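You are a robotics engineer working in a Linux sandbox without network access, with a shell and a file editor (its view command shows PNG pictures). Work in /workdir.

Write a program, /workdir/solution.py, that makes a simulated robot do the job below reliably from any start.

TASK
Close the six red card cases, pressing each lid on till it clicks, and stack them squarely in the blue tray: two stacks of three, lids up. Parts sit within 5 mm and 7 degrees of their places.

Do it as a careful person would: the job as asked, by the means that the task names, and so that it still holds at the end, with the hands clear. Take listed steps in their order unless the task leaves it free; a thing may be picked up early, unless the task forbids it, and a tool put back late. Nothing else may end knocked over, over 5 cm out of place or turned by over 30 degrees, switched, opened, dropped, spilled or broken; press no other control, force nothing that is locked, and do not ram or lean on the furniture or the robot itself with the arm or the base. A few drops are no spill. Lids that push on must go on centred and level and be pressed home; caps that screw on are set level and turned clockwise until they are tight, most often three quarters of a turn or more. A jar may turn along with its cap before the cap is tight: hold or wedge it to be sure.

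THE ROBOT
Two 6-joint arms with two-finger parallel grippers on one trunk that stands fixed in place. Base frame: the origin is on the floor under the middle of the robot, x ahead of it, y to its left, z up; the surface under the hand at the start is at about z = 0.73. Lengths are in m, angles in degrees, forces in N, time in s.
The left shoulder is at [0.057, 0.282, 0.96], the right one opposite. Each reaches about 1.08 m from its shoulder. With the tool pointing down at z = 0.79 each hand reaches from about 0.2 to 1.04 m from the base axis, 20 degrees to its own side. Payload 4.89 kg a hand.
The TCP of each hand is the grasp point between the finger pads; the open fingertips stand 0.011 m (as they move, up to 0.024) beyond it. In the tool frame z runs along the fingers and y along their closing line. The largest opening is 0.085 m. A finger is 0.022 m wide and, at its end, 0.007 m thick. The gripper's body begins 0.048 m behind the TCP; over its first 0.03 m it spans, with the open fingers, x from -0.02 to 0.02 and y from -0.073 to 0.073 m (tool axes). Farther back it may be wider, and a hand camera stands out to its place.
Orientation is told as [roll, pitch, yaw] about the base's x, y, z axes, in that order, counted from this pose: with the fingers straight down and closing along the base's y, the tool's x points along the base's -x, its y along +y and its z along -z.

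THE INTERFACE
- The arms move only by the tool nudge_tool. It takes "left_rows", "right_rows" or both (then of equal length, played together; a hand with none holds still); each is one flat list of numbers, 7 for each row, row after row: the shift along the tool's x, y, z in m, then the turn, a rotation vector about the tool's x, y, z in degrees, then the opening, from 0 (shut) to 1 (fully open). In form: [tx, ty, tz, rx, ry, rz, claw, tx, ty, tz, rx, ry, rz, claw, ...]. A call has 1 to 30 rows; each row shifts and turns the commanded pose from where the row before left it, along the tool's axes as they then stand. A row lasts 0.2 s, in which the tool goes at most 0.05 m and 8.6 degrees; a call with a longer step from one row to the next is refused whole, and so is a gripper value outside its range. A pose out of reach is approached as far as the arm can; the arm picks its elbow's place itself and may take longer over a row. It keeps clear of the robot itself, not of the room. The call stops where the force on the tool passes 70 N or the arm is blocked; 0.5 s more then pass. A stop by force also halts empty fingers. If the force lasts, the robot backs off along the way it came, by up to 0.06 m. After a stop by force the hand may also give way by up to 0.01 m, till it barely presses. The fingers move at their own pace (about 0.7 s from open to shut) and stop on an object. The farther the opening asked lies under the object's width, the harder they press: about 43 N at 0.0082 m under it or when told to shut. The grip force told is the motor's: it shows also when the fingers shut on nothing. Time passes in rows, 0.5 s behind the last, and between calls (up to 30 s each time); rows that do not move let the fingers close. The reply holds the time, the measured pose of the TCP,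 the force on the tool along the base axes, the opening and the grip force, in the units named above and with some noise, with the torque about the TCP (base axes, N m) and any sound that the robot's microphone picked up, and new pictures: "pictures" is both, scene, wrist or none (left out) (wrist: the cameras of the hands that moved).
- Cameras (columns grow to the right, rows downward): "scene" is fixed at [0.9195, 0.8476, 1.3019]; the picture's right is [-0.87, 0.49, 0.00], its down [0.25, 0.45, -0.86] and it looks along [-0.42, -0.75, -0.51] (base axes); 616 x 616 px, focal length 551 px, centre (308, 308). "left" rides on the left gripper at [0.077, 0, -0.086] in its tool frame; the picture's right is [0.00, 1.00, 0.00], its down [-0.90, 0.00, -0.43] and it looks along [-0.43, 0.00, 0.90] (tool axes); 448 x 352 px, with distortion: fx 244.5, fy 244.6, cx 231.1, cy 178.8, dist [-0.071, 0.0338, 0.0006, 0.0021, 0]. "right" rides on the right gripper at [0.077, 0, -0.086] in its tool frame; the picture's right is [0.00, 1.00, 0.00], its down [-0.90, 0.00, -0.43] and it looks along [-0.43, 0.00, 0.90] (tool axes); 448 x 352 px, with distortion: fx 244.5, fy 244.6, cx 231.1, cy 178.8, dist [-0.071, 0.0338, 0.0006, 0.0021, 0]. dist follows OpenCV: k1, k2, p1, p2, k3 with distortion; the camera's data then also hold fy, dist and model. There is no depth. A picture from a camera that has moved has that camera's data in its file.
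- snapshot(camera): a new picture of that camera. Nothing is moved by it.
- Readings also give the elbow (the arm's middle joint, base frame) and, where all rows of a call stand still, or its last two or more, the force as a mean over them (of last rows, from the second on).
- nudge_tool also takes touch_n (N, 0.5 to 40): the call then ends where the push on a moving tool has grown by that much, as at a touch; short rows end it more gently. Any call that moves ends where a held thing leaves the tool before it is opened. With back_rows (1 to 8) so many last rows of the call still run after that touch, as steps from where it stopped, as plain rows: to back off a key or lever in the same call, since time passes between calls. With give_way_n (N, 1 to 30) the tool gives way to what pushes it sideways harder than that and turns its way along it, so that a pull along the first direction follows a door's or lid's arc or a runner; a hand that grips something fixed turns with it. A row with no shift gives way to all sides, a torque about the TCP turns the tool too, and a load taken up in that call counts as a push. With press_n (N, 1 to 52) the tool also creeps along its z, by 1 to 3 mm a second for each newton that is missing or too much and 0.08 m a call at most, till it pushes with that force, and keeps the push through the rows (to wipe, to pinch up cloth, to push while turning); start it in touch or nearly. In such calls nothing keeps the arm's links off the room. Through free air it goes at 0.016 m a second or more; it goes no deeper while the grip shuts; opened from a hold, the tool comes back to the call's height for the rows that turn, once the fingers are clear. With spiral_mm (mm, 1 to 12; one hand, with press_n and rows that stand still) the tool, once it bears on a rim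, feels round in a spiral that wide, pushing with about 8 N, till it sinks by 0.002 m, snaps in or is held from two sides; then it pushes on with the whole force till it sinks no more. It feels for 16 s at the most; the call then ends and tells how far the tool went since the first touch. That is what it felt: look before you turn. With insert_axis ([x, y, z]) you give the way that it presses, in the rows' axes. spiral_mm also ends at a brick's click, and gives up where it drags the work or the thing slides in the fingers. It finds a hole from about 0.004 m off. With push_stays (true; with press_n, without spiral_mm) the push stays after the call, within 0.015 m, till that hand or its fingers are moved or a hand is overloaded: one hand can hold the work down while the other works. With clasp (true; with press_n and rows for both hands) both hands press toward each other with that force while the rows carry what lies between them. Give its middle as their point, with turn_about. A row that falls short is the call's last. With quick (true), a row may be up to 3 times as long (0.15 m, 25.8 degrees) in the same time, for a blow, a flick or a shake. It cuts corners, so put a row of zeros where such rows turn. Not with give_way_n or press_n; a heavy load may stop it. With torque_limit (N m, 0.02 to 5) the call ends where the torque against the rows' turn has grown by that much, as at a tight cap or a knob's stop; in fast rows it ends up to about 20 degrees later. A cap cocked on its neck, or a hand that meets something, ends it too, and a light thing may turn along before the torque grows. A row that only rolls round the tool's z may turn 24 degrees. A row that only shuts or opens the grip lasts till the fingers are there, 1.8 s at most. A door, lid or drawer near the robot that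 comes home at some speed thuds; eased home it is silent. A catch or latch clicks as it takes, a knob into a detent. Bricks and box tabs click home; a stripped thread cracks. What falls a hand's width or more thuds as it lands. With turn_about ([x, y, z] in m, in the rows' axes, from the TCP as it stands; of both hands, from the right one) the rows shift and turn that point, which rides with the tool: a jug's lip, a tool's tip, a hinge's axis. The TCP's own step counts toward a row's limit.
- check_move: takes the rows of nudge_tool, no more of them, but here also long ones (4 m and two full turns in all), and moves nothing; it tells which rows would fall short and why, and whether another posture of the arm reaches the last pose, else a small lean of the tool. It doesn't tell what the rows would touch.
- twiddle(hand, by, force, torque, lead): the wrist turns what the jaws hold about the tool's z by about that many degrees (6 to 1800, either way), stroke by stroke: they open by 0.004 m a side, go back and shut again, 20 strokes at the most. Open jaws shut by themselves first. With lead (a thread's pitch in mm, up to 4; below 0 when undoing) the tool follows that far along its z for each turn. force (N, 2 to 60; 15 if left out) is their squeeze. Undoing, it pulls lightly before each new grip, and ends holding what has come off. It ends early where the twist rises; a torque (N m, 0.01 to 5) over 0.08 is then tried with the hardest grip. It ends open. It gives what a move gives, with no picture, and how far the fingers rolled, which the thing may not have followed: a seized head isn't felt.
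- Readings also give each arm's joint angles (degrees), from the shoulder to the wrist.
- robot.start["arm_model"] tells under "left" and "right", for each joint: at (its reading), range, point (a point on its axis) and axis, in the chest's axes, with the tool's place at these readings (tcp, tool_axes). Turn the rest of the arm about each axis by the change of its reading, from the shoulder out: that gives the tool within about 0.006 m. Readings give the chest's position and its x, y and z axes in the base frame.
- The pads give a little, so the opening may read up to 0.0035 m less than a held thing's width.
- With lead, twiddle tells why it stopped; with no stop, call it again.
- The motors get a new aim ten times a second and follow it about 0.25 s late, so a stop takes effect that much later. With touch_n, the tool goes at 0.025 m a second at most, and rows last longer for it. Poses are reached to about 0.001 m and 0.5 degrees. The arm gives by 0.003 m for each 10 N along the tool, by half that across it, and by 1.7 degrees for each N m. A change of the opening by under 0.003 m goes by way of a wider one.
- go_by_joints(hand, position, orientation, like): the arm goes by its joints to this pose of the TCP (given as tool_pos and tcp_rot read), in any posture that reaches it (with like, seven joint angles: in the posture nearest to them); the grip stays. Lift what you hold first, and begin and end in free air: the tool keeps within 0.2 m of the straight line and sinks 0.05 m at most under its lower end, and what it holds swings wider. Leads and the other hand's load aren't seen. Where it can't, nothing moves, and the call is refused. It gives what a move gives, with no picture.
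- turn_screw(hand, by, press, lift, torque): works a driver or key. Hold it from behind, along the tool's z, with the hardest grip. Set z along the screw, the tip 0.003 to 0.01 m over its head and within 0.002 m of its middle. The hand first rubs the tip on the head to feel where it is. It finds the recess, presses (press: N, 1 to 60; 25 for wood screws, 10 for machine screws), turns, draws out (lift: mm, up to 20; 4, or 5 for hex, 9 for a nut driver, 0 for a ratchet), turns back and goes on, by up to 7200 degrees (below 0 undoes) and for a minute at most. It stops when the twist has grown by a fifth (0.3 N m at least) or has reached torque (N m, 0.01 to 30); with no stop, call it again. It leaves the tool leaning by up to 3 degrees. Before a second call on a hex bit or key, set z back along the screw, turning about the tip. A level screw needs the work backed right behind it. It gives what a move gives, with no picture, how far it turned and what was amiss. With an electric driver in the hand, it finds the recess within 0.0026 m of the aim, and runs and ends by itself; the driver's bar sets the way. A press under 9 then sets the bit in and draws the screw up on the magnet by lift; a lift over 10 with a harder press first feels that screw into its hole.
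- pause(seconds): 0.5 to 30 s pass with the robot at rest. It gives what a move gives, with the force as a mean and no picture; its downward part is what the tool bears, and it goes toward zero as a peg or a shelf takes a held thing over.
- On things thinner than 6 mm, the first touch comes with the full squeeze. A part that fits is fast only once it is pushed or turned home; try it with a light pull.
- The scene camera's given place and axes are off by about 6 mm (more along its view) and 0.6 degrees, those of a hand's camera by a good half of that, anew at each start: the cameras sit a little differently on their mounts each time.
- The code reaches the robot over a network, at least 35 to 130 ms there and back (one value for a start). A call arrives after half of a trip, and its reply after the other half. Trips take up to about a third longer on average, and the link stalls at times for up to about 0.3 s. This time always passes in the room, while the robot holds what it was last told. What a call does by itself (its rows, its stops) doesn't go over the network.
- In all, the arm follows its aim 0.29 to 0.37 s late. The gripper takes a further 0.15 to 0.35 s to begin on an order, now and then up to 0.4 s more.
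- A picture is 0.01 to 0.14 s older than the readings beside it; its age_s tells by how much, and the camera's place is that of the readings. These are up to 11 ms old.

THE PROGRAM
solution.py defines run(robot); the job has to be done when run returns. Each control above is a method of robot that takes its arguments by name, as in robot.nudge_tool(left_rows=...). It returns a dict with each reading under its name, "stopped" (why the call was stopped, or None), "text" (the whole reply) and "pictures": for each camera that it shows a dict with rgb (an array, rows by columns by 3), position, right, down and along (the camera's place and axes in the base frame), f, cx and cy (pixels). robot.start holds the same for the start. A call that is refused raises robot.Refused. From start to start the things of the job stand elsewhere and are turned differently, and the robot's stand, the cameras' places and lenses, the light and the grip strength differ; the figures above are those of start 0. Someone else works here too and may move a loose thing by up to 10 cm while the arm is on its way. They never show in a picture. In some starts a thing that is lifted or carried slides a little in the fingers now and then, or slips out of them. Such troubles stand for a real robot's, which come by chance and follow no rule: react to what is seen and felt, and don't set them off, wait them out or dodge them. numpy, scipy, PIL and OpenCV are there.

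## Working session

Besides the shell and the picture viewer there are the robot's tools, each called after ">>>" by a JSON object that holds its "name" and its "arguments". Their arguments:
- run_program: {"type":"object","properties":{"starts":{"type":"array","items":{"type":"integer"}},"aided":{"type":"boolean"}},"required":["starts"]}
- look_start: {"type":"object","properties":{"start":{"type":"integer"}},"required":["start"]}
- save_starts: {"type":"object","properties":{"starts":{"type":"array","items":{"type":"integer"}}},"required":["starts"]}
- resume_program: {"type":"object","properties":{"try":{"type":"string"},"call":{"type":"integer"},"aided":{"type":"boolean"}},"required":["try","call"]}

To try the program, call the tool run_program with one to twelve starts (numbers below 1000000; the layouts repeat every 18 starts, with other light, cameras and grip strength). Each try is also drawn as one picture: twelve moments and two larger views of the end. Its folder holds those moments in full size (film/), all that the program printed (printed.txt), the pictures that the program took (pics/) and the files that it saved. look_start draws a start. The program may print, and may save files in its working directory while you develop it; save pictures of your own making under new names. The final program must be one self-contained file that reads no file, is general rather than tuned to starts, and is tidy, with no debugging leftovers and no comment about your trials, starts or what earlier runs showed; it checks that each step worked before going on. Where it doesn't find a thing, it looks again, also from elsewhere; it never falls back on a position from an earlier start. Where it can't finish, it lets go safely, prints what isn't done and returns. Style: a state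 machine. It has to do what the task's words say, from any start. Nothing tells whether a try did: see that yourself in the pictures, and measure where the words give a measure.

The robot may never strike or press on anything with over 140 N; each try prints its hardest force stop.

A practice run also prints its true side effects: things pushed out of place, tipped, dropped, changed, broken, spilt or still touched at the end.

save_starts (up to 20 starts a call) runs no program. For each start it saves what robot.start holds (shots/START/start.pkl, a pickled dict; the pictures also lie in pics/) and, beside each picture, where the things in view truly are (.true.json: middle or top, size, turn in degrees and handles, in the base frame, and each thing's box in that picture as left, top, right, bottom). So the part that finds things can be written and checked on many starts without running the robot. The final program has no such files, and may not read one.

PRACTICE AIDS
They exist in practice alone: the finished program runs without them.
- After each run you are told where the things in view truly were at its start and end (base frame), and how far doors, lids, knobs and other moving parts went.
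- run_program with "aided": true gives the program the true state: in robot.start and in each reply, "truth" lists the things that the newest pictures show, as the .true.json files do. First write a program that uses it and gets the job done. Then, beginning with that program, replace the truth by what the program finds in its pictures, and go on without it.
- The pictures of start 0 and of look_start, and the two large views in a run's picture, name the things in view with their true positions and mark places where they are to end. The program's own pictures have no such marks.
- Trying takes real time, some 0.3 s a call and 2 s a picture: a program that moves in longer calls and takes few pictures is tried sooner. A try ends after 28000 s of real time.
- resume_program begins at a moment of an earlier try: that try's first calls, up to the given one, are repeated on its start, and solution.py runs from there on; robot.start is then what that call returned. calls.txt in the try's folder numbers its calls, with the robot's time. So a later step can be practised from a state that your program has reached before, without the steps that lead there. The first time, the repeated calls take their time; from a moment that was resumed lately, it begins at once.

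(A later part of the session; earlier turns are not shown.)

```bash
cd /workdir && cat src/f_plan.py
```

```text
# ---------------------------------------------------------------------------- planning

HOVER = 0.047                       # how far above its grasp a hand waits and looks
STANDING_BACK = 0.071               # from this far behind a thing's end, a held part lets that end be seen
MAX_DETOURS = 16
TURN_OVER = shift(z=HEIGHT) @ turn("y", 180)
# The way of a lid's leading corner onto its base: how far outside the base's corner, how high,
# and whether the lid is tilted.  The lid hooks the corner, draws it a little to square the base,
# comes level over the other walls and goes back to the middle.
HOOKING = ((0.0035, 0.027, True), (0.0035, 0.013, True), (-0.003, 0.013, True),
           (-0.004, 0.015, False), (0.0009, 0.014, False))


class State(Enum):
    FIND_BOARD = auto()
    SURVEY = auto()
    PLAN = auto()
    SLIDE = auto()
    PICK = auto()
    HAND_OVER = auto()
    CLOSE = auto()
    PRESS = auto()
    MOVE = auto()
    STACK = auto()
    RECOVER = auto()
    FINISH = auto()


def tip_depth(opening):
    """How far the fingertips stand beyond the TCP."""
    return 0.0235 - 0.0125 * (opening / MAX_OPENING) ** 3


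def both(*values):
    return [sign * value for value in values for sign in (-1, 1)]


def gripper_points(opening=MAX_OPENING, width=MAX_OPENING):
    """Points on the gripper and its camera, in the tool's frame, as it shuts from opening to width."""
    tip, inner = tip_depth(width), opening / 2
    return np.vstack([
        lattice((-0.011, 0, 0.011), both(inner, inner + 0.0063), np.linspace(tip - 0.036, tip, 5)),
        lattice((-0.0085, 0.0085), both(inner + 0.011, inner + 0.0153), np.linspace(tip - 0.0075, tip - 0.03, 4)),
        lattice((-0.014, 0.014), both(inner + 0.024), [-0.031]),
        lattice((-0.02, 0.02), np.linspace(-0.073, 0.073, 7), (-0.045, -0.07)),
        lattice((-0.042, 0.042), (-0.042, 0, 0.042), (-0.093, -0.13, -0.17)),
        lattice([0.062], (-0.016, 0.016), [-0.093]), lattice([0.091], (-0.016, 0.016), [-0.079]),
        lattice([0.101], (-0.016, 0.016), [-0.1])])


@dataclass(eq=False)
class Grasp:
    pose: np.ndarray        # of the tool, in the part's frame
    opening: float          # of the fingers on their way there
    width: float            # of what they close on
    cost: float

    def __post_init__(self):
        self.points = gripper_points(self.opening, self.width)

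    def behind(self, pose, distance):
        """The held part's pose moved along its length, away from the end that the camera is over."""
        return pose @ shift(-distance * np.sign(self.pose[0, 0]))


def make_grasp(spot, tilt, lowest, width, cost):
    """A grasp at this spot of a part, leaning by tilt, with the fingertips this far above its foot."""
    lean = math.radians(abs(tilt))
    height = lowest + tip_depth(width) * math.cos(lean) + 0.011 * math.sin(lean)
    return Grasp(spot @ shift(z=height) @ turn("y", tilt) @ DOWN, min(MAX_OPENING, width + 0.016), width, cost)


def span_grasps(heights, offsets, tilts):
    """Grasps across a part's width; the deep, upright and central ones hold best."""
    return [make_grasp(turn("z", end) @ shift(offset), tilt, lowest, 2 * HALF[1],
                       lowest / 0.003 + abs(tilt) / 15 + (tilt < -20) + abs(offset) / 0.02)
            for lowest, end, offset, tilt in itertools.product(heights, (0, 180), offsets, tilts)]


def wall_grasps():
    """Grasps on one wall of an open part."""
    return [make_grasp(turn("z", side) @ shift(HALF[side % 180 // 90] - 0.0028) @ turn("z", way), tilt, 0.007, 0.002,
                       10 + abs(tilt) / 15)
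            for side, way, tilt in itertools.product((0, 90, 180, 270), (-90, 90), (0, 25, 45))]


def sliding_grasps(way):
    """The open fingers astride a part's top edges, high enough to pass over the rail.

    One of them is to draw the part this way along its y; the hand may lean the same way."""
    return [make_grasp(turn("z", 90 + 90 * way) @ shift(0, MAX_OPENING / 2, lowest) @ turn("x", lean)
                       @ shift(0, -MAX_OPENING / 2) @ turn("z", end) @ shift(-0.0045 * np.sign(tilt)),
                       tilt, 0, MAX_OPENING, lean / 3 + 3 * abs(tilt))
            for end, tilt, (lean, lowest) in itertools.product(
                (0, 180), (0, -28, 28), ((0, 0.0182), (4, 0.0173), (8, 0.0165)))]


OFFSETS, TILTS = (0, -0.02, 0.02, -0.038, 0.038), (0, -15, 15, -28, 28, 42)
LEVEL_GRASPS = span_grasps((0.004, 0.007), [0], [0])
GIVING_GRASPS = span_grasps([0.003], [0.038], (42, 32))
STACKING_GRASPS = span_grasps((0.005, 0.0118), OFFSETS[:3], TILTS[:5])
MOVING_GRASPS = span_grasps((0.0055, 0.0125), OFFSETS, TILTS)
PRESSING_GRASPS = [make_grasp(turn("z", end), tilt, HEIGHT, 0, abs(tilt) / 5)
                   for end, tilt in itertools.product((0, 90, 180, 270), TILTS)]
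WALL_GRASPS = wall_grasps()
SLIDING_GRASPS = {way: sliding_grasps(way) for way in (-1, 1)}


def drawn(part, grasp, distance):
    """The tool's pose once a finger has drawn the part this far along its y."""
    gap = MAX_OPENING / 2 - HALF[1] + (0.0032 if part.kind is BASE else 0.0005)
    return part.pose @ shift(y=distance + math.copysign(gap, distance)) @ grasp.pose


@dataclass
class Errand:
    """Which arm takes which part how, and the state that deals with the part then."""
    cost: float
    arm: Arm
    part: Thing
    grasp: Grasp
    then: State
    goal: object = None


def cheapest(options):
    return min(options, key=lambda option: option[0], default=None)


def effort(arm, start, goal):
    """About how many seconds a move takes."""
    first, last = arm.joints(start), arm.joints(goal)
    swing = 0.0 if first is None else np.abs(last - first).max()
    return swing / 90 + apart(start, goal) / 0.2 + max(0.0, 40 - last[2]) / 15


def view_pose(arm, target, distance, heading, least_lean=0):
    """A tool pose whose camera has the target in the free upper half of its picture."""
    outward = np.asarray(target[:2]) - arm.root[:2]
    axis = np.array([outward[1], -outward[0], 0]) / np.linalg.norm(outward)
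    for lean in range(least_lean, 56, 6):
        pose = (shift(*target) @ spin(math.radians(lean) * axis) @ turn("z", heading) @ shift(z=distance)
                @ DOWN @ turn("y", 11) @ shift(-0.077, 0, 0.086))
        if arm.reaches(pose, 4, 25):
            return pose
    return None


class Planner:
    """Chooses what to do next from what the arms can reach and the fingers have room for."""

    def __init__(self, robot, world):
        self.robot, self.world = robot, world
        self.failures = []      # errands that went wrong cost more the next time
        self.detours = 0        # errands since a lid was last put on or a case stacked
        self.chance = np.random.default_rng(0)

    def fits(self, arm, tool, grasp, but, elbow=15):
        return (all(arm.reaches(pose, 5, elbow) for pose in (tool, raised(tool, HOVER + 0.02)))
                and not self.world.blocked(apply(tool, grasp.points), 0.0015, but).any())

    def exposure(self, grasp, place):
        """What it costs that a load is held near the board's edge while its place is looked at."""
        return 60 * max(0.0, 0.05 + self.world.overhang(grasp.behind(place, STANDING_BACK + HALF[0])[:3, 3]))

    def pickups(self, part, grasps, but=None):
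        """The ways to take a part: (cost, arm, grasp, tool pose).  One that lies on others goes first."""
        if self.world.covered(part, but):
            return
        urgency = 0 if part.lies_flat else 25
        for arm, grasp in itertools.product(self.robot.arms, grasps):
            tool = part.pose @ grasp.pose
            if self.fits(arm, tool, grasp, but or part):
                failed = sum(1 + 3 * (errand.arm is arm) + 3 * (errand.grasp is grasp)
                             for errand in self.failures if apart(errand.part.pose, part.pose) < 0.02)
                yield grasp.cost + effort(arm, arm.aim, tool) / 2 + failed - urgency, arm, grasp, tool

    def is_seat(self, base):
        """Whether a base lies firmly enough to have a lid pressed on."""
        return base.lies_flat and self.world.overhang(base.corners()).max() < 0.014

    def seats(self, arm, grasp, start):
        """The bases that this arm can put its lid on: (cost, base, the lid's turn on it)."""
        for base, end in itertools.product(filter(self.is_seat, self.world.of(BASE)), (0, 180)):
            place = base.pose @ flat_pose(0, 0, LID_ON, end)
            if self.fits(arm, place @ grasp.pose, grasp, base, elbow=25) and not self.world.covered(base):
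                yield (effort(arm, start, place @ grasp.pose) + self.exposure(grasp, place)
                       - 6 * arm.side * base.pose[1, 3]), base, end

    def hookings(self, arm, grasp, seat):
        """For each corner of a base at this pose, the tool's way to hook the lid on; the nearest first."""
        nearest = np.where(apply(inverse(seat), arm.root)[:2] < 0, -1, 1)
        ways = []
        for signs in nearest * [(1, 1), (-1, -1), (-1, 1), (1, -1)]:
            tilt = turn("y", 5.5 * signs[0]) @ turn("x", -8.6 * signs[1])
            ways.append([seat @ shift(*signs * (HALF + outside), height) @ (tilt if tilted else np.eye(4))
                         @ shift(*-signs * HALF) @ grasp.pose for outside, height, tilted in HOOKING])
        return [way for way in ways if arm.follows(way)]

    def pockets(self, arm, grasp, start, but=None):
        """The pockets that this arm can put its case in: (cost, pocket, the case's turn in it)."""
        heights = [len(stack) for stack in self.world.stacks]
        for pocket, end in itertools.product((0, 1), (0, 180)):
            place = self.world.place(pocket, heights[pocket]) @ turn("z", end)
            if (heights[pocket] == min(heights) < STACK_HEIGHT and self.fits(arm, place @ grasp.pose, grasp, but)
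                    and not self.world.covered(Thing(CASE, raised(place, -CASE_HEIGHT)), but)):
                yield effort(arm, start, place @ grasp.pose) + self.exposure(grasp, place), pocket, end

    def landings(self, arm, grasp, start, spots, but=None):
        """Those of the spots where this arm can set its part down: (cost, the part's pose)."""
        for spot, end in itertools.product(spots, (0, 180)):
            pose = spot @ turn("z", end)
            if self.fits(arm, pose @ grasp.pose, grasp, but):
                yield effort(arm, start, pose @ grasp.pose), pose

    def meeting(self, giver, grasp):
        """Where an upturned lid can change hands: (cost, the giver's pose, the taker's grasp)."""
        taker, options = self.robot.other(giver), []
        middle = self.world.board[:2, 3]
        for back, heading, roll, taking in itertools.product((0.04, 0.1, 0.16), range(-45, 46, 15),
                                                             (55, 65, 75), LEVEL_GRASPS):
            giving = (flat_pose(middle[0] - back, middle[1] + 0.02 * giver.side, 0.9, heading - 90 * giver.side)
                      @ turn("y", -roll) @ DOWN)
            tool = giving @ inverse(grasp.pose) @ TURN_OVER @ taking.pose
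            stops = [(arm, pose @ shift(z=-away)) for arm, pose in ((giver, giving), (taker, tool)) for away in (0, 0.09)]
            if all(arm.reaches(pose, 13, 25) for arm, pose in stops):
                strain = max(abs(arm.joints(pose)[4] - 90) for arm, pose in stops) + max(tilt_of(giving), tilt_of(tool))
                options.append((strain / 10 + back * 20 + (tool[2, 0] < 0) + taking.cost, giving, taking))
        return cheapest(options)

    def closing_errands(self):
        for lid in self.world.of(LID):
            base = self.world.base_under(lid)
            for cost, arm, grasp, tool in self.pickups(lid, PRESSING_GRASPS if base else LEVEL_GRASPS):
                if base:
                    yield Errand(cost, arm, lid, grasp, State.PRESS, base)
                elif seat := cheapest(self.seats(arm, grasp, tool)):
                    yield Errand(cost + seat[0], arm, lid, grasp, State.CLOSE)
        for lid in self.world.of(UPTURNED):
            for cost, arm, grasp, _ in self.pickups(lid, GIVING_GRASPS):
                taker = self.robot.other(arm)
                if any(self.seats(taker, LEVEL_GRASPS[0], taker.aim)) or any(
                        self.landings(taker, LEVEL_GRASPS[0], taker.aim, self.world.free_spots(lid), lid)):
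                    yield Errand(cost - 20, arm, lid, grasp, State.HAND_OVER)

    def stacking_errands(self):
        for case in self.world.of(CASE):
            for cost, arm, grasp, tool in self.pickups(case, STACKING_GRASPS):
                if pocket := cheapest(self.pockets(arm, grasp, tool, case)):
                    yield Errand(cost + pocket[0], arm, case, grasp, State.STACK)

    def served(self, part, pose):
        """How many arms could do this part's next step if it lay at this pose."""
        if part.kind is BASE and not self.is_seat(Thing(BASE, pose)):
            return 0
        grasps = GIVING_GRASPS if part.kind is UPTURNED else LEVEL_GRASPS
        return sum(any(self.fits(arm, pose @ grasp.pose, grasp, part, elbow=30) for grasp in grasps)
                   for arm in self.robot.arms)

    def sliding_errands(self, waiting):
        """Draws a part that the fingers have no room for a little way to where they have."""
        for part in waiting:
            if not part.lies_flat or self.served(part, part.pose):
                continue
            stuck = not any(self.pickups(part, MOVING_GRASPS))
            body = lattice(np.linspace(-HALF[0], HALF[0], 9), both(HALF[1]), [0.005])
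            for way, grasps in SLIDING_GRASPS.items():
                goals = {distance: Thing(part.kind, part.pose @ shift(y=distance)) for distance in itertools.takewhile(
                    lambda distance: not self.world.blocked(apply(part.pose, body + [0, distance, 0]), 0.003, part).any(),
                    way * np.arange(0.003, 0.03, 0.0015))}
                good = [distance for distance, goal in goals.items() if self.served(part, goal.pose)]
                if stuck and not good:
                    good = [distance for distance, goal in goals.items() if any(self.pickups(goal, MOVING_GRASPS, part))]
                for cost, arm, grasp, _ in self.pickups(part, grasps if good else []):
                    distance = good[min(len(good) // 2, 5)]
                    if self.fits(arm, drawn(part, grasp, distance), grasp, part):
                        yield Errand(cost - 30, arm, part, grasp, State.SLIDE, distance)

    def spots(self, part, away):
        """Free spots at least this far from the part, with how many arms could serve it there."""
        spots = [spot for spot in self.world.free_spots(part) if apart(spot, part.pose) > away]
        return [(self.served(part, spots[index]), spots[index]) for index in self.chance.permutation(len(spots))[:150]]

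    def carrying_errands(self, part, goals, cost):
        """For each arm, the best way to bring the part to one of the goals."""
        grasps = MOVING_GRASPS + (WALL_GRASPS if part.kind in (BASE, UPTURNED) else [])
        pickups = sorted(self.pickups(part, grasps if goals else []), key=lambda pickup: pickup[0])
        for arm in self.robot.arms:
            for taking, _, grasp, tool in [pickup for pickup in pickups if pickup[1] is arm][:6]:
                if landing := cheapest(self.landings(arm, grasp, tool, goals[:40], part)):
                    yield Errand(cost + taking + landing[0], arm, part, grasp, State.MOVE, landing[1])
                    break

    def moving_errands(self, waiting):
        """Brings a waiting part to where more arms can serve it."""
        for part in waiting:
            now = self.served(part, part.pose) if part.lies_flat else 0
            spots = self.spots(part, 0.03) if now < 2 else []
            for arms in range(now + 1, 3):
                yield from self.carrying_errands(part, [spot for count, spot in spots if count == arms], 30 * now - 10 * arms)

    def clearing_errands(self, waiting, direct):
        """Takes a part out of the way, best one without which something could be done."""
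        parts = self.world.parts
        for part in parts:
            others = [other for other in waiting if other is not part]
            self.world.parts = [other for other in parts if other is not part]
            helps = any(itertools.chain(direct(), self.sliding_errands(others), self.moving_errands(others)))
            self.world.parts = parts
            crowding = min((apart(part.pose, other.pose) for other in others), default=1)
            goals = [spot for count, spot in self.spots(part, 0.12)
                     if count == 1 and all(apart(spot, other.pose) > 0.13 for other in others)]
            goals = goals or [spot for _, spot in self.spots(part, 0.05)]
            yield from self.carrying_errands(part, goals, 150 - 60 * helps + 50 * crowding + self.chance.uniform(0, 10))

    def next_errand(self):
        """All cases are closed before the first is stacked, unless one of them cannot be closed."""
        pairs = self.world.of(BASE) and self.world.of(LID, UPTURNED)
        for waiting, direct in ((pairs and self.world.of(BASE, LID, UPTURNED), self.closing_errands),
                                (self.world.of(CASE), self.stacking_errands)):
            errands = list(direct())
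            if waiting and self.detours < MAX_DETOURS:
                errands += self.sliding_errands(waiting)
                for bearable, more in ((20, self.moving_errands(waiting)), (90, self.clearing_errands(waiting, direct))):
                    if all(errand.cost > bearable for errand in errands):
                        errands += more
            if errand := min(errands, key=lambda errand: errand.cost, default=None):
                self.detours = 0 if errand.then in (State.CLOSE, State.STACK) else self.detours + 1
                return errand
        return None
```

```bash
cd /workdir && cat src/g_job.py; cat dev/rec.py dev/build.sh
```

```text
# ----------------------------------------------------------------------------- the job

MAX_STEPS, MAX_TROUBLES = 400, 14
MAX_SURVEYS = 3                     # in a row, while something is missing
TOUCH = 3.0                         # N
# How far along the board the left and the right hand look, how far across it, from what
# distance, with what heading and with what lean.
SURVEY_LOOKS = (((0.42, 0.08), -0.05, 0.40, 0, 30), ((0.25, 0.25), -0.05, 0.40, 0, 30),
                ((0.08, 0.42), -0.05, 0.40, 0, 30), ((0.05, 0.27), -0.02, 0.29, 80, 0),
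                ((0.27, 0.05), -0.02, 0.29, 80, 0), ((0.40, 0.16), -0.02, 0.29, -80, 0),
                ((0.16, 0.40), -0.02, 0.29, -80, 0))


class Trouble(Exception):
    """Something is not as it was expected to be."""


@dataclass
class Load:
    """A part in a hand.  The grasp's pose follows what the hand's camera sees."""
    part: Thing
    grasp: Grasp
    taken: Grasp            # as it was when the fingers shut
    origin: np.ndarray      # where the part was then


class Job:
    """The state machine: each state is a method that does one step and returns the next state."""

    def __init__(self, link):
        self.link = link
        self.robot = Robot(link)
        self.world = self.planner = self.errand = None
        self.loads = {}
        self.doubts = []        # poses that a close look did not bear out
        self.calibrated = False
        self.troubles = 0
        self.misses = 0         # surveys in a row whose parts did not add up
        self.idle = 0           # plans in a row that found nothing to do

    def run(self):
        state = State.FIND_BOARD
        for _ in range(MAX_STEPS):
            if state is State.FINISH or self.troubles > MAX_TROUBLES:
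                break
            try:
                state = getattr(self, state.name.lower())()
            except (Trouble, self.link.Refused) as trouble:
                print(f"{state.name}: {trouble}")
                self.troubles += 1
                state = State.RECOVER
        self.finish()

    # ------------------------------------------------------------------------ moving

    def play(self, paths, **options):
        """Plays paths that should run freely.  Returns whether they ended at a touch."""
        if any(path is None for path in paths.values()):
            raise Trouble("out of reach")
        finished = self.robot.play(paths, **options)
        for arm, load in list(self.loads.items()):
            if arm.opening < load.grasp.width - 0.012 or self.robot.lost(arm):
                self.world.fallen.append(self.loads.pop(arm).part)
                raise Trouble(f"the {load.part.kind.name} slipped out of the {arm.name} hand")
            load.part.pose = arm.pose @ inverse(load.grasp.pose)
        if not finished and not self.robot.touched():
            raise Trouble(self.robot.reply["stopped"])
        return not finished

    def go(self, arm, *stops, **options):
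        return self.play({arm: arm.route(*stops)}, **options)

    def feel(self, arm, goal, touch=TOUCH):
        """Moves slowly toward the goal.  Returns whether the hand met something on the way."""
        return self.play({arm: arm.route(goal, step=0.0017)}, touch_n=touch)

    def settle(self, arm, goal):
        """Goes to a pose nearby, and makes up for what the move misses it by."""
        for _ in range(3):
            self.go(arm, goal)
            if np.linalg.norm(difference(arm.pose, goal)[:3]) < 0.0009:
                break

    def grip(self, arm, opening):
        arm.claw = opening / MAX_OPENING
        self.play({arm: [arm.aim]}, rest=0)

    def way(self, arm, goal):
        """The lowest path to the goal on which the hand and its load clear everything."""
        points = gripper_points()
        if arm in self.loads:
            load = self.loads[arm]
            body = lattice(np.linspace(-HALF[0], HALF[0], 6), np.linspace(-HALF[1], HALF[1], 4), (0, HEIGHT))
            points = np.vstack([load.grasp.points, apply(inverse(load.grasp.pose), body)])
        for level in min(arm.aim[2, 3], goal[2, 3]) + np.arange(0, 0.25, 0.015):
            first, last = (raised(pose, level - pose[2, 3]) if level > pose[2, 3] else pose for pose in (arm.aim, goal))
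            legs = ([] if first is arm.aim else arm.line(arm.aim, first), arm.line(first, last),
                    [] if last is goal else arm.line(last, goal))
            if None not in legs and not self.world.blocked(
                    np.array([apply(pose, points) for pose in legs[1]]), 0.011).any():
                return legs[0] + legs[0][-1:] + legs[1] + legs[1][-1:] * bool(legs[2]) + legs[2]
        return None

    def travel(self, arm, goal, **options):
        self.play({arm: self.way(arm, goal)}, **options)

    def park(self, *arms):
        paths = {}
        for arm in arms:
            rest = flat_pose(0.45, 0.42 * arm.side, 1.0, 0) @ DOWN
            if np.linalg.norm(arm.aim[:3, 3] - rest[:3, 3]) > 0.02:
                paths[arm] = arm.route(rest) if self.world is None else self.way(arm, rest)
        if paths:
            self.play(paths, rest=0)

    # ----------------------------------------------------------------------- looking

    def look(self, arm):
        return Picture(self.link.snapshot(camera=arm.name)["pictures"][arm.name], arm)

    def look_with_both(self, poses):
        poses = {arm: pose for arm, pose in zip(self.robot.arms, poses) if pose is not None}
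        if poses:
            self.play({arm: arm.route(pose) if self.world is None else self.way(arm, pose)
                       for arm, pose in poses.items()}, rest=2)
        return [self.look(arm) for arm in poses]

    def confirm(self, thing, pictures):
        """Checks from close by that a thing is where it was, and refines its pose.

        A survey follows a failed check; if that finds the thing at the same place, it is believed."""
        seen = Thing(thing.kind, thing.pose)
        pictures = [picture.without([part for part in self.world.parts if part is not thing]) for picture in pictures]
        fit([seen], pictures, [on_the_level(0.002, 1)], (0.005, 0.003))
        if not belied(seen, pictures):
            thing.pose = corrected(thing.pose, seen.pose, np.array([0.0008, 0.0003, 0, 0, 0, 0.007]))
        elif not any(apart(thing.pose, pose) < 0.004 for pose in self.doubts):
            self.doubts.append(thing.pose)
            raise Trouble(f"the {thing.kind.name} is not where it was")

    def look_in_hand(self, arm, picture):
        """Updates where the load sits in the hand."""
        load = self.loads[arm]
        seen = find_in_hand(load.part, picture, self.world.parts + self.world.stacked)
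        if seen is not None:
            # A part that was taken from the board is where it should be lengthwise, and only slides down.
            lengthwise = 0 if Thing(seen.kind, load.origin).lies_flat else 0.0007
            doubt = np.array([lengthwise, 0, 0.0009, 0, 0.015, 0])
            load.part.pose = corrected(load.part.pose @ PADS, seen.pose @ PADS, doubt) @ inverse(PADS)
            load.grasp = replace(load.grasp, pose=inverse(load.part.pose) @ arm.pose)
        slide = difference(load.grasp.pose, load.taken.pose)
        if seen is None or np.any(np.abs(slide[[0, 2, 4]]) > [0.008, 0.0055, 0.1]):
            raise Trouble(f"the {load.part.kind.name} is no longer held as it was taken")

    def sight(self, arm, place, under, half):
        """Looks at the load, and past it at both ends of the thing under its place."""
        load, pictures = self.loads[arm], []
        higher = [case for case in self.world.stacked if case.pose[2, 3] > under.pose[2, 3] + 0.002]
        for distance in (STANDING_BACK + half, 0.09 - half):
            pose = load.grasp.behind(raised(place, HOVER), distance)
            if self.world.overhang(pose[:3, 3]) < 0.02 and (path := self.way(arm, pose @ load.grasp.pose)):
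                self.play({arm: path}, rest=2)
                picture = self.look(arm)
                self.look_in_hand(arm, picture)
                pictures.append(picture.without([load.part, *higher]))
        self.confirm(under, pictures)

    def look_around(self):
        """Pictures of the whole board, from other places each time that something was amiss."""
        board, pictures = self.world.board, []
        angle = 2.4 * (self.troubles + self.idle // 2)
        along, across = 0.02 * min(1.5 + self.misses, 5) * np.array([math.sin(angle), (math.cos(angle) - 1) / 2])
        for alongs, aside, distance, heading, lean in SURVEY_LOOKS:
            pictures += self.look_with_both([
                view_pose(arm, apply(board, [along - arm.side * out, across + aside, 0.01]),
                          distance, yaw_of(board) + 90 + heading, lean)
                for arm, out in zip(self.robot.arms, alongs)])
        return pictures

    def find_fixtures(self, pictures):
        """Fits the tray and the rail, and looks for them afresh if they were moved."""
        world = self.world
        before = world.tray.pose
        pictures = [picture.without(world.stacked) for picture in pictures]
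        for thing in (world.tray, world.rail):
            fit([thing], pictures, [on_the_level(0.01, 3)], (0.012, 0.006))
            if match(thing, pictures, 0.004) < 0.6 and (found := find_one(pictures, thing.kind, world.board[:2, 3])):
                thing.pose = found.pose @ turn("z", 180 * (found.pose[:3, 0] @ thing.pose[:3, 0] < 0))
        if not self.calibrated:
            fit([world.tray, world.rail], pictures, [on_the_level(0.01, 3)] * 2, (0.006, 0.003), self.robot.arms)
        world.follow(world.tray, before)

    def check_stacks(self, pictures):
        """Takes the cases of a stack for loose ones, from the top down to the first that shows."""
        for stack, other in itertools.permutations(self.world.stacks):
            views = [picture.without(other) for picture in pictures]
            while stack:
                top = Thing(STACKED, stack[-1].pose)
                fit([top], views, [on_the_level(0.004, 3)], (0.008, 0.004, 0.003))
                if match(top, views) > GOOD_MATCH:
                    stack[-1] = top
                    break
                self.world.parts.append(Thing(CASE, stack.pop().pose))

    def find_clear_parts(self, pictures):
        """The parts that lie by themselves, the plainest first.  At first this also calibrates the cameras."""
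        fixtures = [self.world.tray, self.world.rail]
        parts = find_rectangles(pictures, LID, self.world.board[:2, 3], 2 * CASES, 0.45)
        arms = () if self.calibrated else self.robot.arms
        for reaches in ((0.012, 0.006, 0.003), (0.004, 0.003)):
            things = fixtures * (not self.calibrated) + parts
            spreads = [on_the_level(0.01, 6) if self.world.overhang(thing.pose[:3, 3]) < -0.012 or thing in fixtures
                       else spread(0.01, 0.006, 4, 6) for thing in things]
            fit(things, pictures, spreads, reaches, arms)
            for part in parts:
                part.kind = classify(part, pictures)
        for thing in fixtures:
            thing.pose = flat_pose(*thing.pose[:2, 3], BOARD_Z, yaw_of(thing.pose))
        for part in parts:
            lay(part, pictures, self.world)
            part.kind = classify(part, pictures)
        matches, clear = {part: match(part, pictures) for part in parts}, []
        for part in sorted(parts, key=matches.get, reverse=True):
            if matches[part] > GOOD_MATCH and not any(part.overlaps(other) for other in clear):
                clear.append(part)
        return clear

    def find_parts(self, pictures):
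        """The loose parts: those that lie clear, those that are covered where they were, and what covers them."""
        world = self.world
        expected = 2 * CASES - world.closed - len(world.stacked)
        clear, hidden = self.find_clear_parts(pictures)[:expected], []
        if len(clear) < expected:
            for old in sorted(world.parts, key=lambda part: part.pose[2, 3]):
                if is_red(old, pictures) and not any(
                        apart(old.pose, part.pose) < 0.03 and (old.kind is BASE) == (part.kind is BASE) for part in clear):
                    hidden.append(old)
            clear = [part for part in clear if not any(part.overlaps(old) for old in hidden)]
            del hidden[expected - len(clear) - 1:]
        while len(clear + hidden) < expected and (part := find_topmost(pictures, world, clear, hidden)):
            clear.append(part)
        return clear + hidden

    def mark_cases(self, parts):
        """A closed case looks like a lid: each of them is taken for the one that was nearest before."""
        known, seen = ([part for part in group if part.kind in (LID, CASE)]
                       for group in (self.world.parts + self.world.fallen, parts))
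        if self.world.closed == CASES:
            for part in seen:
                part.kind = CASE
        elif known and seen:
            distances = [[np.linalg.norm(old.pose[:3, 3] - new.pose[:3, 3]) for new in seen] for old in known]
            for old, new in zip(*linear_sum_assignment(np.sqrt(distances))):
                seen[new].kind = known[old].kind

    # ------------------------------------------------------------------------ states

    def find_board(self):
        for x, y in ((0.76, 0.0), (0.6, 0.0), (0.9, 0.0), (0.7, 0.2), (0.7, -0.2)):
            pictures = self.look_with_both([view_pose(arm, (x, y + 0.2 * arm.side, BOARD_Z), 0.48, 0)
                                            for arm in self.robot.arms])
            tray = find_one(pictures, TRAY, (x, y))
            rail = tray and find_one(pictures, RAIL, tray.pose[:2, 3])
            if rail:
                self.world = World(tray, rail)
                self.planner = Planner(self.robot, self.world)
                return State.SURVEY
        print("The board with the tray is nowhere to be seen.")
        return State.FINISH

    def survey(self):
        world, pictures = self.world, self.look_around()
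        self.find_fixtures(pictures)
        self.check_stacks(pictures)
        parts = self.find_parts([picture.without(world.stacked) for picture in pictures])
        self.mark_cases(parts)
        bases, lids, upturned, cases = (sum(part.kind is kind for part in parts) for kind in (BASE, LID, UPTURNED, CASE))
        complete = bases == lids + upturned == CASES - world.closed and cases + len(world.stacked) == world.closed
        self.misses = 0 if complete else self.misses + 1
        believed = complete or self.misses >= MAX_SURVEYS
        if believed:
            world.parts, world.fallen, self.calibrated = parts, [], True
        world.sort_stacks()
        if not believed:
            raise Trouble("the parts that show do not add up to six cases")
        return State.PLAN

    def plan(self):
        self.errand = self.planner.next_errand()
        if self.errand is None:
            self.idle += 1
            return State.FINISH if self.done or self.idle > MAX_SURVEYS else State.SURVEY
        self.idle = 0
        return self.errand.then if self.errand.then in (State.SLIDE, State.PRESS) else State.PICK

    @property
    def done(self):
        """Whether a survey after the last errand has shown both stacks complete."""
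        return self.idle > 1 and len(self.world.stacked) == CASES

    def hover(self, arm, part, grasp):
        """Brings the hand over a part, checks that it is still there and sets the fingers for it."""
        self.park(self.robot.other(arm))
        arm.claw = 1.0
        self.travel(arm, raised(part.pose @ grasp.pose, HOVER), rest=2)
        self.confirm(part, [self.look(arm)])
        if grasp.opening < MAX_OPENING:
            self.grip(arm, grasp.opening)

    def straddle(self, arm, part, grasp):
        """Brings the open fingers down beside a part."""
        for aside in (0, 0.0018, -0.0018):
            tool = grasp.pose @ shift(y=aside)
            self.settle(arm, part.pose @ raised(tool, 0.028))
            if not self.feel(arm, part.pose @ tool) or (inverse(part.pose) @ arm.pose)[2, 3] < tool[2, 3] + 0.002:
                return
        raise Trouble("a finger comes down on something")

    def slide(self):
        arm, part, grasp, distance = self.errand.arm, self.errand.part, self.errand.grasp, self.errand.goal
        self.hover(arm, part, grasp)
        self.straddle(arm, part, grasp)
        if self.feel(arm, drawn(part, grasp, distance), touch=8):
            raise Trouble(f"the {part.kind.name} does not slide")
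        part.pose = part.pose @ shift(y=distance)
        self.go(arm, raised(part.pose @ grasp.pose, 0.004), raised(part.pose @ grasp.pose, HOVER), rest=2)
        self.confirm(part, [self.look(arm)])
        return State.PLAN

    def pick(self):
        arm, part, grasp = self.errand.arm, self.errand.part, self.errand.grasp
        self.hover(arm, part, grasp)
        self.straddle(arm, part, grasp)
        self.take(arm, part, grasp)
        self.world.parts.remove(part)
        self.go(arm, raised(arm.aim, HOVER), rest=0)
        return self.errand.then

    def take(self, arm, part, grasp):
        """Shuts the fingers, which bring the part's middle between them."""
        self.grip(arm, 0.0)
        if not grasp.width - 0.009 < arm.opening < grasp.width + 0.004:
            raise Trouble(f"the fingers did not close on the {part.kind.name}")
        sunk = difference(arm.pose, part.pose @ grasp.pose)
        grasp = replace(grasp, pose=grasp.pose @ shift(sunk[0], 0, sunk[2]) @ spin([0, sunk[4], 0]))
        self.loads[arm] = Load(part, grasp, grasp, part.pose)

    def release(self, arm):
        load = self.loads.pop(arm)
        self.grip(arm, load.grasp.opening)
        return load.part

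    def let_go(self, arm, pose):
        """Leaves the load, which has come to rest at this pose, and lifts the hand off it."""
        part = self.loads[arm].part
        part.pose = pose
        self.world.parts.append(part)
        self.release(arm)
        self.go(arm, raised(arm.aim, HOVER), rest=0)
        return part

    def hand_over(self):
        giver, taker = self.errand.arm, self.robot.other(self.errand.arm)
        meeting = self.planner.meeting(giver, self.loads[giver].grasp)
        if meeting is None:
            raise Trouble("the hands cannot meet")
        _, giving, grasp = meeting
        self.travel(giver, giving)
        lid = Thing(LID, self.loads[giver].part.pose @ TURN_OVER)
        taker.claw = 1.0
        self.travel(taker, lid.pose @ grasp.pose @ shift(z=-0.09))
        self.go(taker, lid.pose @ grasp.pose @ shift(z=-HOVER), rest=2)
        pictures = [self.look(taker).without(self.world.parts)]
        fit([lid], pictures, [np.array([0.01, 0.002, 0.005, 0.01, 0.08, 0.01])], (0.016, 0.008, 0.004, 0.002))
        if match(lid, pictures, 0.0015) < 0.4:
            raise Trouble("the lid is not where the other hand should hold it")
        self.straddle(taker, lid, grasp)
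        self.take(taker, lid, grasp)
        self.release(giver)
        self.go(giver, giver.aim @ shift(z=-0.08), rest=0)
        self.park(giver)
        if any(self.planner.seats(taker, self.loads[taker].grasp, taker.aim)):
            return State.CLOSE
        self.errand.goal = None
        return State.MOVE

    def close(self):
        (arm, load), = self.loads.items()
        seat = cheapest(self.planner.seats(arm, load.grasp, arm.aim))
        if seat is None:
            raise Trouble("no base is within reach")
        _, base, end = seat
        clicks = self.robot.clicks
        for attempt in range(4):
            self.sight(arm, base.pose @ turn("z", end), base, HALF[0])
            ways = self.planner.hookings(arm, load.grasp, base.pose @ turn("z", end))
            if not ways:
                raise Trouble("the base is out of reach")
            above, *way = ways[attempt % len(ways)]
            tool = base.pose @ flat_pose(0, 0, LID_ON, end) @ load.grasp.pose
            self.go(arm, raised(above, 0.01))
            self.settle(arm, above)
            if not any(self.feel(arm, pose, touch=4.5) for pose in way):
                self.feel(arm, raised(tool, -0.003))
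            if arm.pose[2, 3] < tool[2, 3] + 0.005:
                return self.push_home(arm, base, clicks)
            self.go(arm, raised(arm.aim, 0.02), rest=0)
        raise Trouble("the lid does not go on")

    def push_home(self, arm, base, clicks):
        """Pushes the lid down till it clicks.  One that does not is left to the fingertips."""
        start = arm.aim
        for depth in (0.0055, 0.0075):
            if self.robot.clicks == clicks:
                self.play({arm: arm.route(raised(start, -depth), step=0.0015)}, rest=3)
        self.go(arm, arm.pose, rest=0)
        lid = self.let_go(arm, raised(base.pose, LID_ON + 0.002))
        if self.robot.clicks > clicks:
            self.world.join(lid, base)
        return State.PLAN

    def press(self):
        """Presses on a lid that has sunk onto its base, till it clicks or is felt to be home."""
        arm, lid, grasp, base = self.errand.arm, self.errand.part, self.errand.grasp, self.errand.goal
        self.hover(arm, lid, grasp)
        self.grip(arm, 0.0)
        home = flat_pose(*lid.pose[:2, 3], base.pose[2, 3] + LID_ON, yaw_of(lid.pose))
        clicks, gaps = self.robot.clicks, []
        for along in (0, -0.035, 0.035):
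            if self.robot.clicks == clicks:
                tool = home @ shift(along) @ grasp.pose
                self.go(arm, raised(tool, 0.022))
                self.feel(arm, raised(tool, -0.014), touch=22)
                gaps.append(arm.pose[2, 3] - tool[2, 3])
                self.go(arm, raised(tool, 0.03), rest=0)
        if min(gaps) < -0.008:
            raise Trouble("there is no lid on the base")
        if self.robot.clicks > clicks or max(gaps) < 0.002:
            base.pose = raised(home, -LID_ON)
            self.world.join(lid, base)
        else:
            lid.pose = raised(home, 0.008)
        return State.PLAN

    def lower(self, arm, tool, slack, touch=TOUCH):
        """Lowers the load till it touches.  Returns whether that is at most slack above this pose."""
        if path := self.way(arm, raised(tool, 0.036 + slack)):
            self.play({arm: path})
            self.settle(arm, raised(tool, 0.01 + slack))
            if self.feel(arm, raised(tool, -0.007), touch) and arm.pose[2, 3] < tool[2, 3] + slack:
                return True
            self.go(arm, raised(tool, 0.036 + slack), rest=0)
        return False

    def put_on_board(self, arm, goal=None):
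        """Sets the load down at the goal, on a free spot nearby or where it came from.

        The push is enough to level a part that has swung between the pads."""
        load = self.loads[arm]
        spots = sorted(self.world.free_spots(), key=lambda spot: apart(spot, arm.aim)) + [load.origin]
        for _ in range(5):
            if goal is None:
                landing = cheapest(itertools.islice(self.planner.landings(arm, load.taken, arm.aim, spots), 30))
                if landing is None:
                    break
                goal = landing[1]
            if self.lower(arm, goal @ load.taken.pose, 0.016, touch=8):
                self.let_go(arm, goal)
                return
            spots, goal = [spot for spot in spots if apart(spot, goal) > 0.08], None
        self.feel(arm, raised(arm.aim, TABLE_Z - load.part.pose[2, 3]))
        self.world.fallen.append(self.release(arm))
        raise Trouble("there was no free spot to set the part down")

    def move(self):
        arm, = self.loads
        self.put_on_board(arm, self.errand.goal)
        return State.PLAN

    def stack(self):
        (arm, load), = self.loads.items()
        choice = cheapest(self.planner.pockets(arm, load.grasp, arm.aim))
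        if choice is None:
            raise Trouble("no pocket is within reach")
        _, pocket, end = choice
        world, stack = self.world, self.world.stacks[pocket]
        under, half = (stack[-1], HALF[0]) if stack else (world.tray, TRAY.half[1])
        for _ in range(3):
            before = under.pose
            self.sight(arm, world.place(pocket, len(stack)) @ turn("z", end), under, half)
            world.follow(under, before)
            place = world.place(pocket, len(stack)) @ turn("z", end)
            if self.lower(arm, place @ load.grasp.pose, 0.004):
                self.let_go(arm, place)
                world.sort_stacks()
                self.check_top(arm, stack[-1])
                return State.PLAN
        raise Trouble("the case does not come to rest at its place")

    def check_top(self, arm, case):
        """Measures, in one picture, how the case that was just stacked sits in the tray."""
        world = self.world
        view = view_pose(arm, apply(case.pose, [0, 0, CASE_HEIGHT]), 0.22, yaw_of(arm.aim) + 180)
        if view is not None:
            self.travel(arm, view, rest=2)
        picture, before = self.look(arm), world.tray.pose
        self.confirm(world.tray, [picture.without(world.stacked)])
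        world.follow(world.tray, before)
        self.confirm(case, [picture])
        world.sort_stacks()

    def recover(self):
        """Frees and empties the hands, so that everything can be looked at afresh."""
        if self.errand is not None:
            self.planner.failures.append(self.errand)
            self.errand = None
        self.empty_hands()
        return State.FIND_BOARD if self.world is None else State.SURVEY

    def empty_hands(self):
        for arm in self.robot.arms:
            if arm not in self.loads:
                if arm.claw < 1:
                    self.grip(arm, min(MAX_OPENING, arm.opening + 0.016))
                if arm.aim[2, 3] < 0.93 and (path := arm.route(arm.aim @ shift(z=-0.05))):
                    self.play({arm: path}, rest=0)
                arm.claw = 1.0
        for arm in list(self.loads):
            self.park(self.robot.other(arm))
            self.put_on_board(arm)

    def finish(self):
        try:
            self.empty_hands()
            self.park(*self.robot.arms)
        except (Trouble, self.link.Refused) as trouble:
            print(f"FINISH: {trouble}")
        if self.world is None:
            print("Not done: no case is closed or stacked.")
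        elif self.done:
            print("Done: six closed cases stand in the tray, in two stacks of three.")
        else:
            print(f"Not done: {CASES - len(self.world.stacked)} cases are not stacked, "
                  f"and {CASES - self.world.closed} of them are not closed.")


def run(robot):
    Job(robot).run()


import pickle as _pickle, traceback as _tb
class _Rec:
    def __init__(s, r): s.r=r; s.start=r.start; s.Refused=r.Refused; s.log=[]; s.state=''
    def __getattr__(s, name):
        def call(**kw):
            try: rep=getattr(s.r,name)(**kw)
            except s.r.Refused as e:
                s.log.append((name,kw,str(e))); raise
            keep=dict(rep); keep['pictures']={c:dict(p,rgb=cv2.imencode('.png',p['rgb'])[1]) for c,p in (rep.get('pictures') or {}).items()}
            s.log.append((name,kw,keep)); return rep
        return call
def run(robot):
    rec=_Rec(robot)
    try: Job(rec).run()
    except Exception: print(_tb.format_exc()[-900:])
    finally: _pickle.dump(dict(start=robot.start,log=rec.log),open('rec.pkl','wb'))
cd /workdir; cat src/*.py > solution.py; if [ "$1" = rec ]; then cat dev/rec.py >> solution.py; fi; python3 -m py_compile solution.py; rm -rf __pycache__; wc -l solution.py
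```

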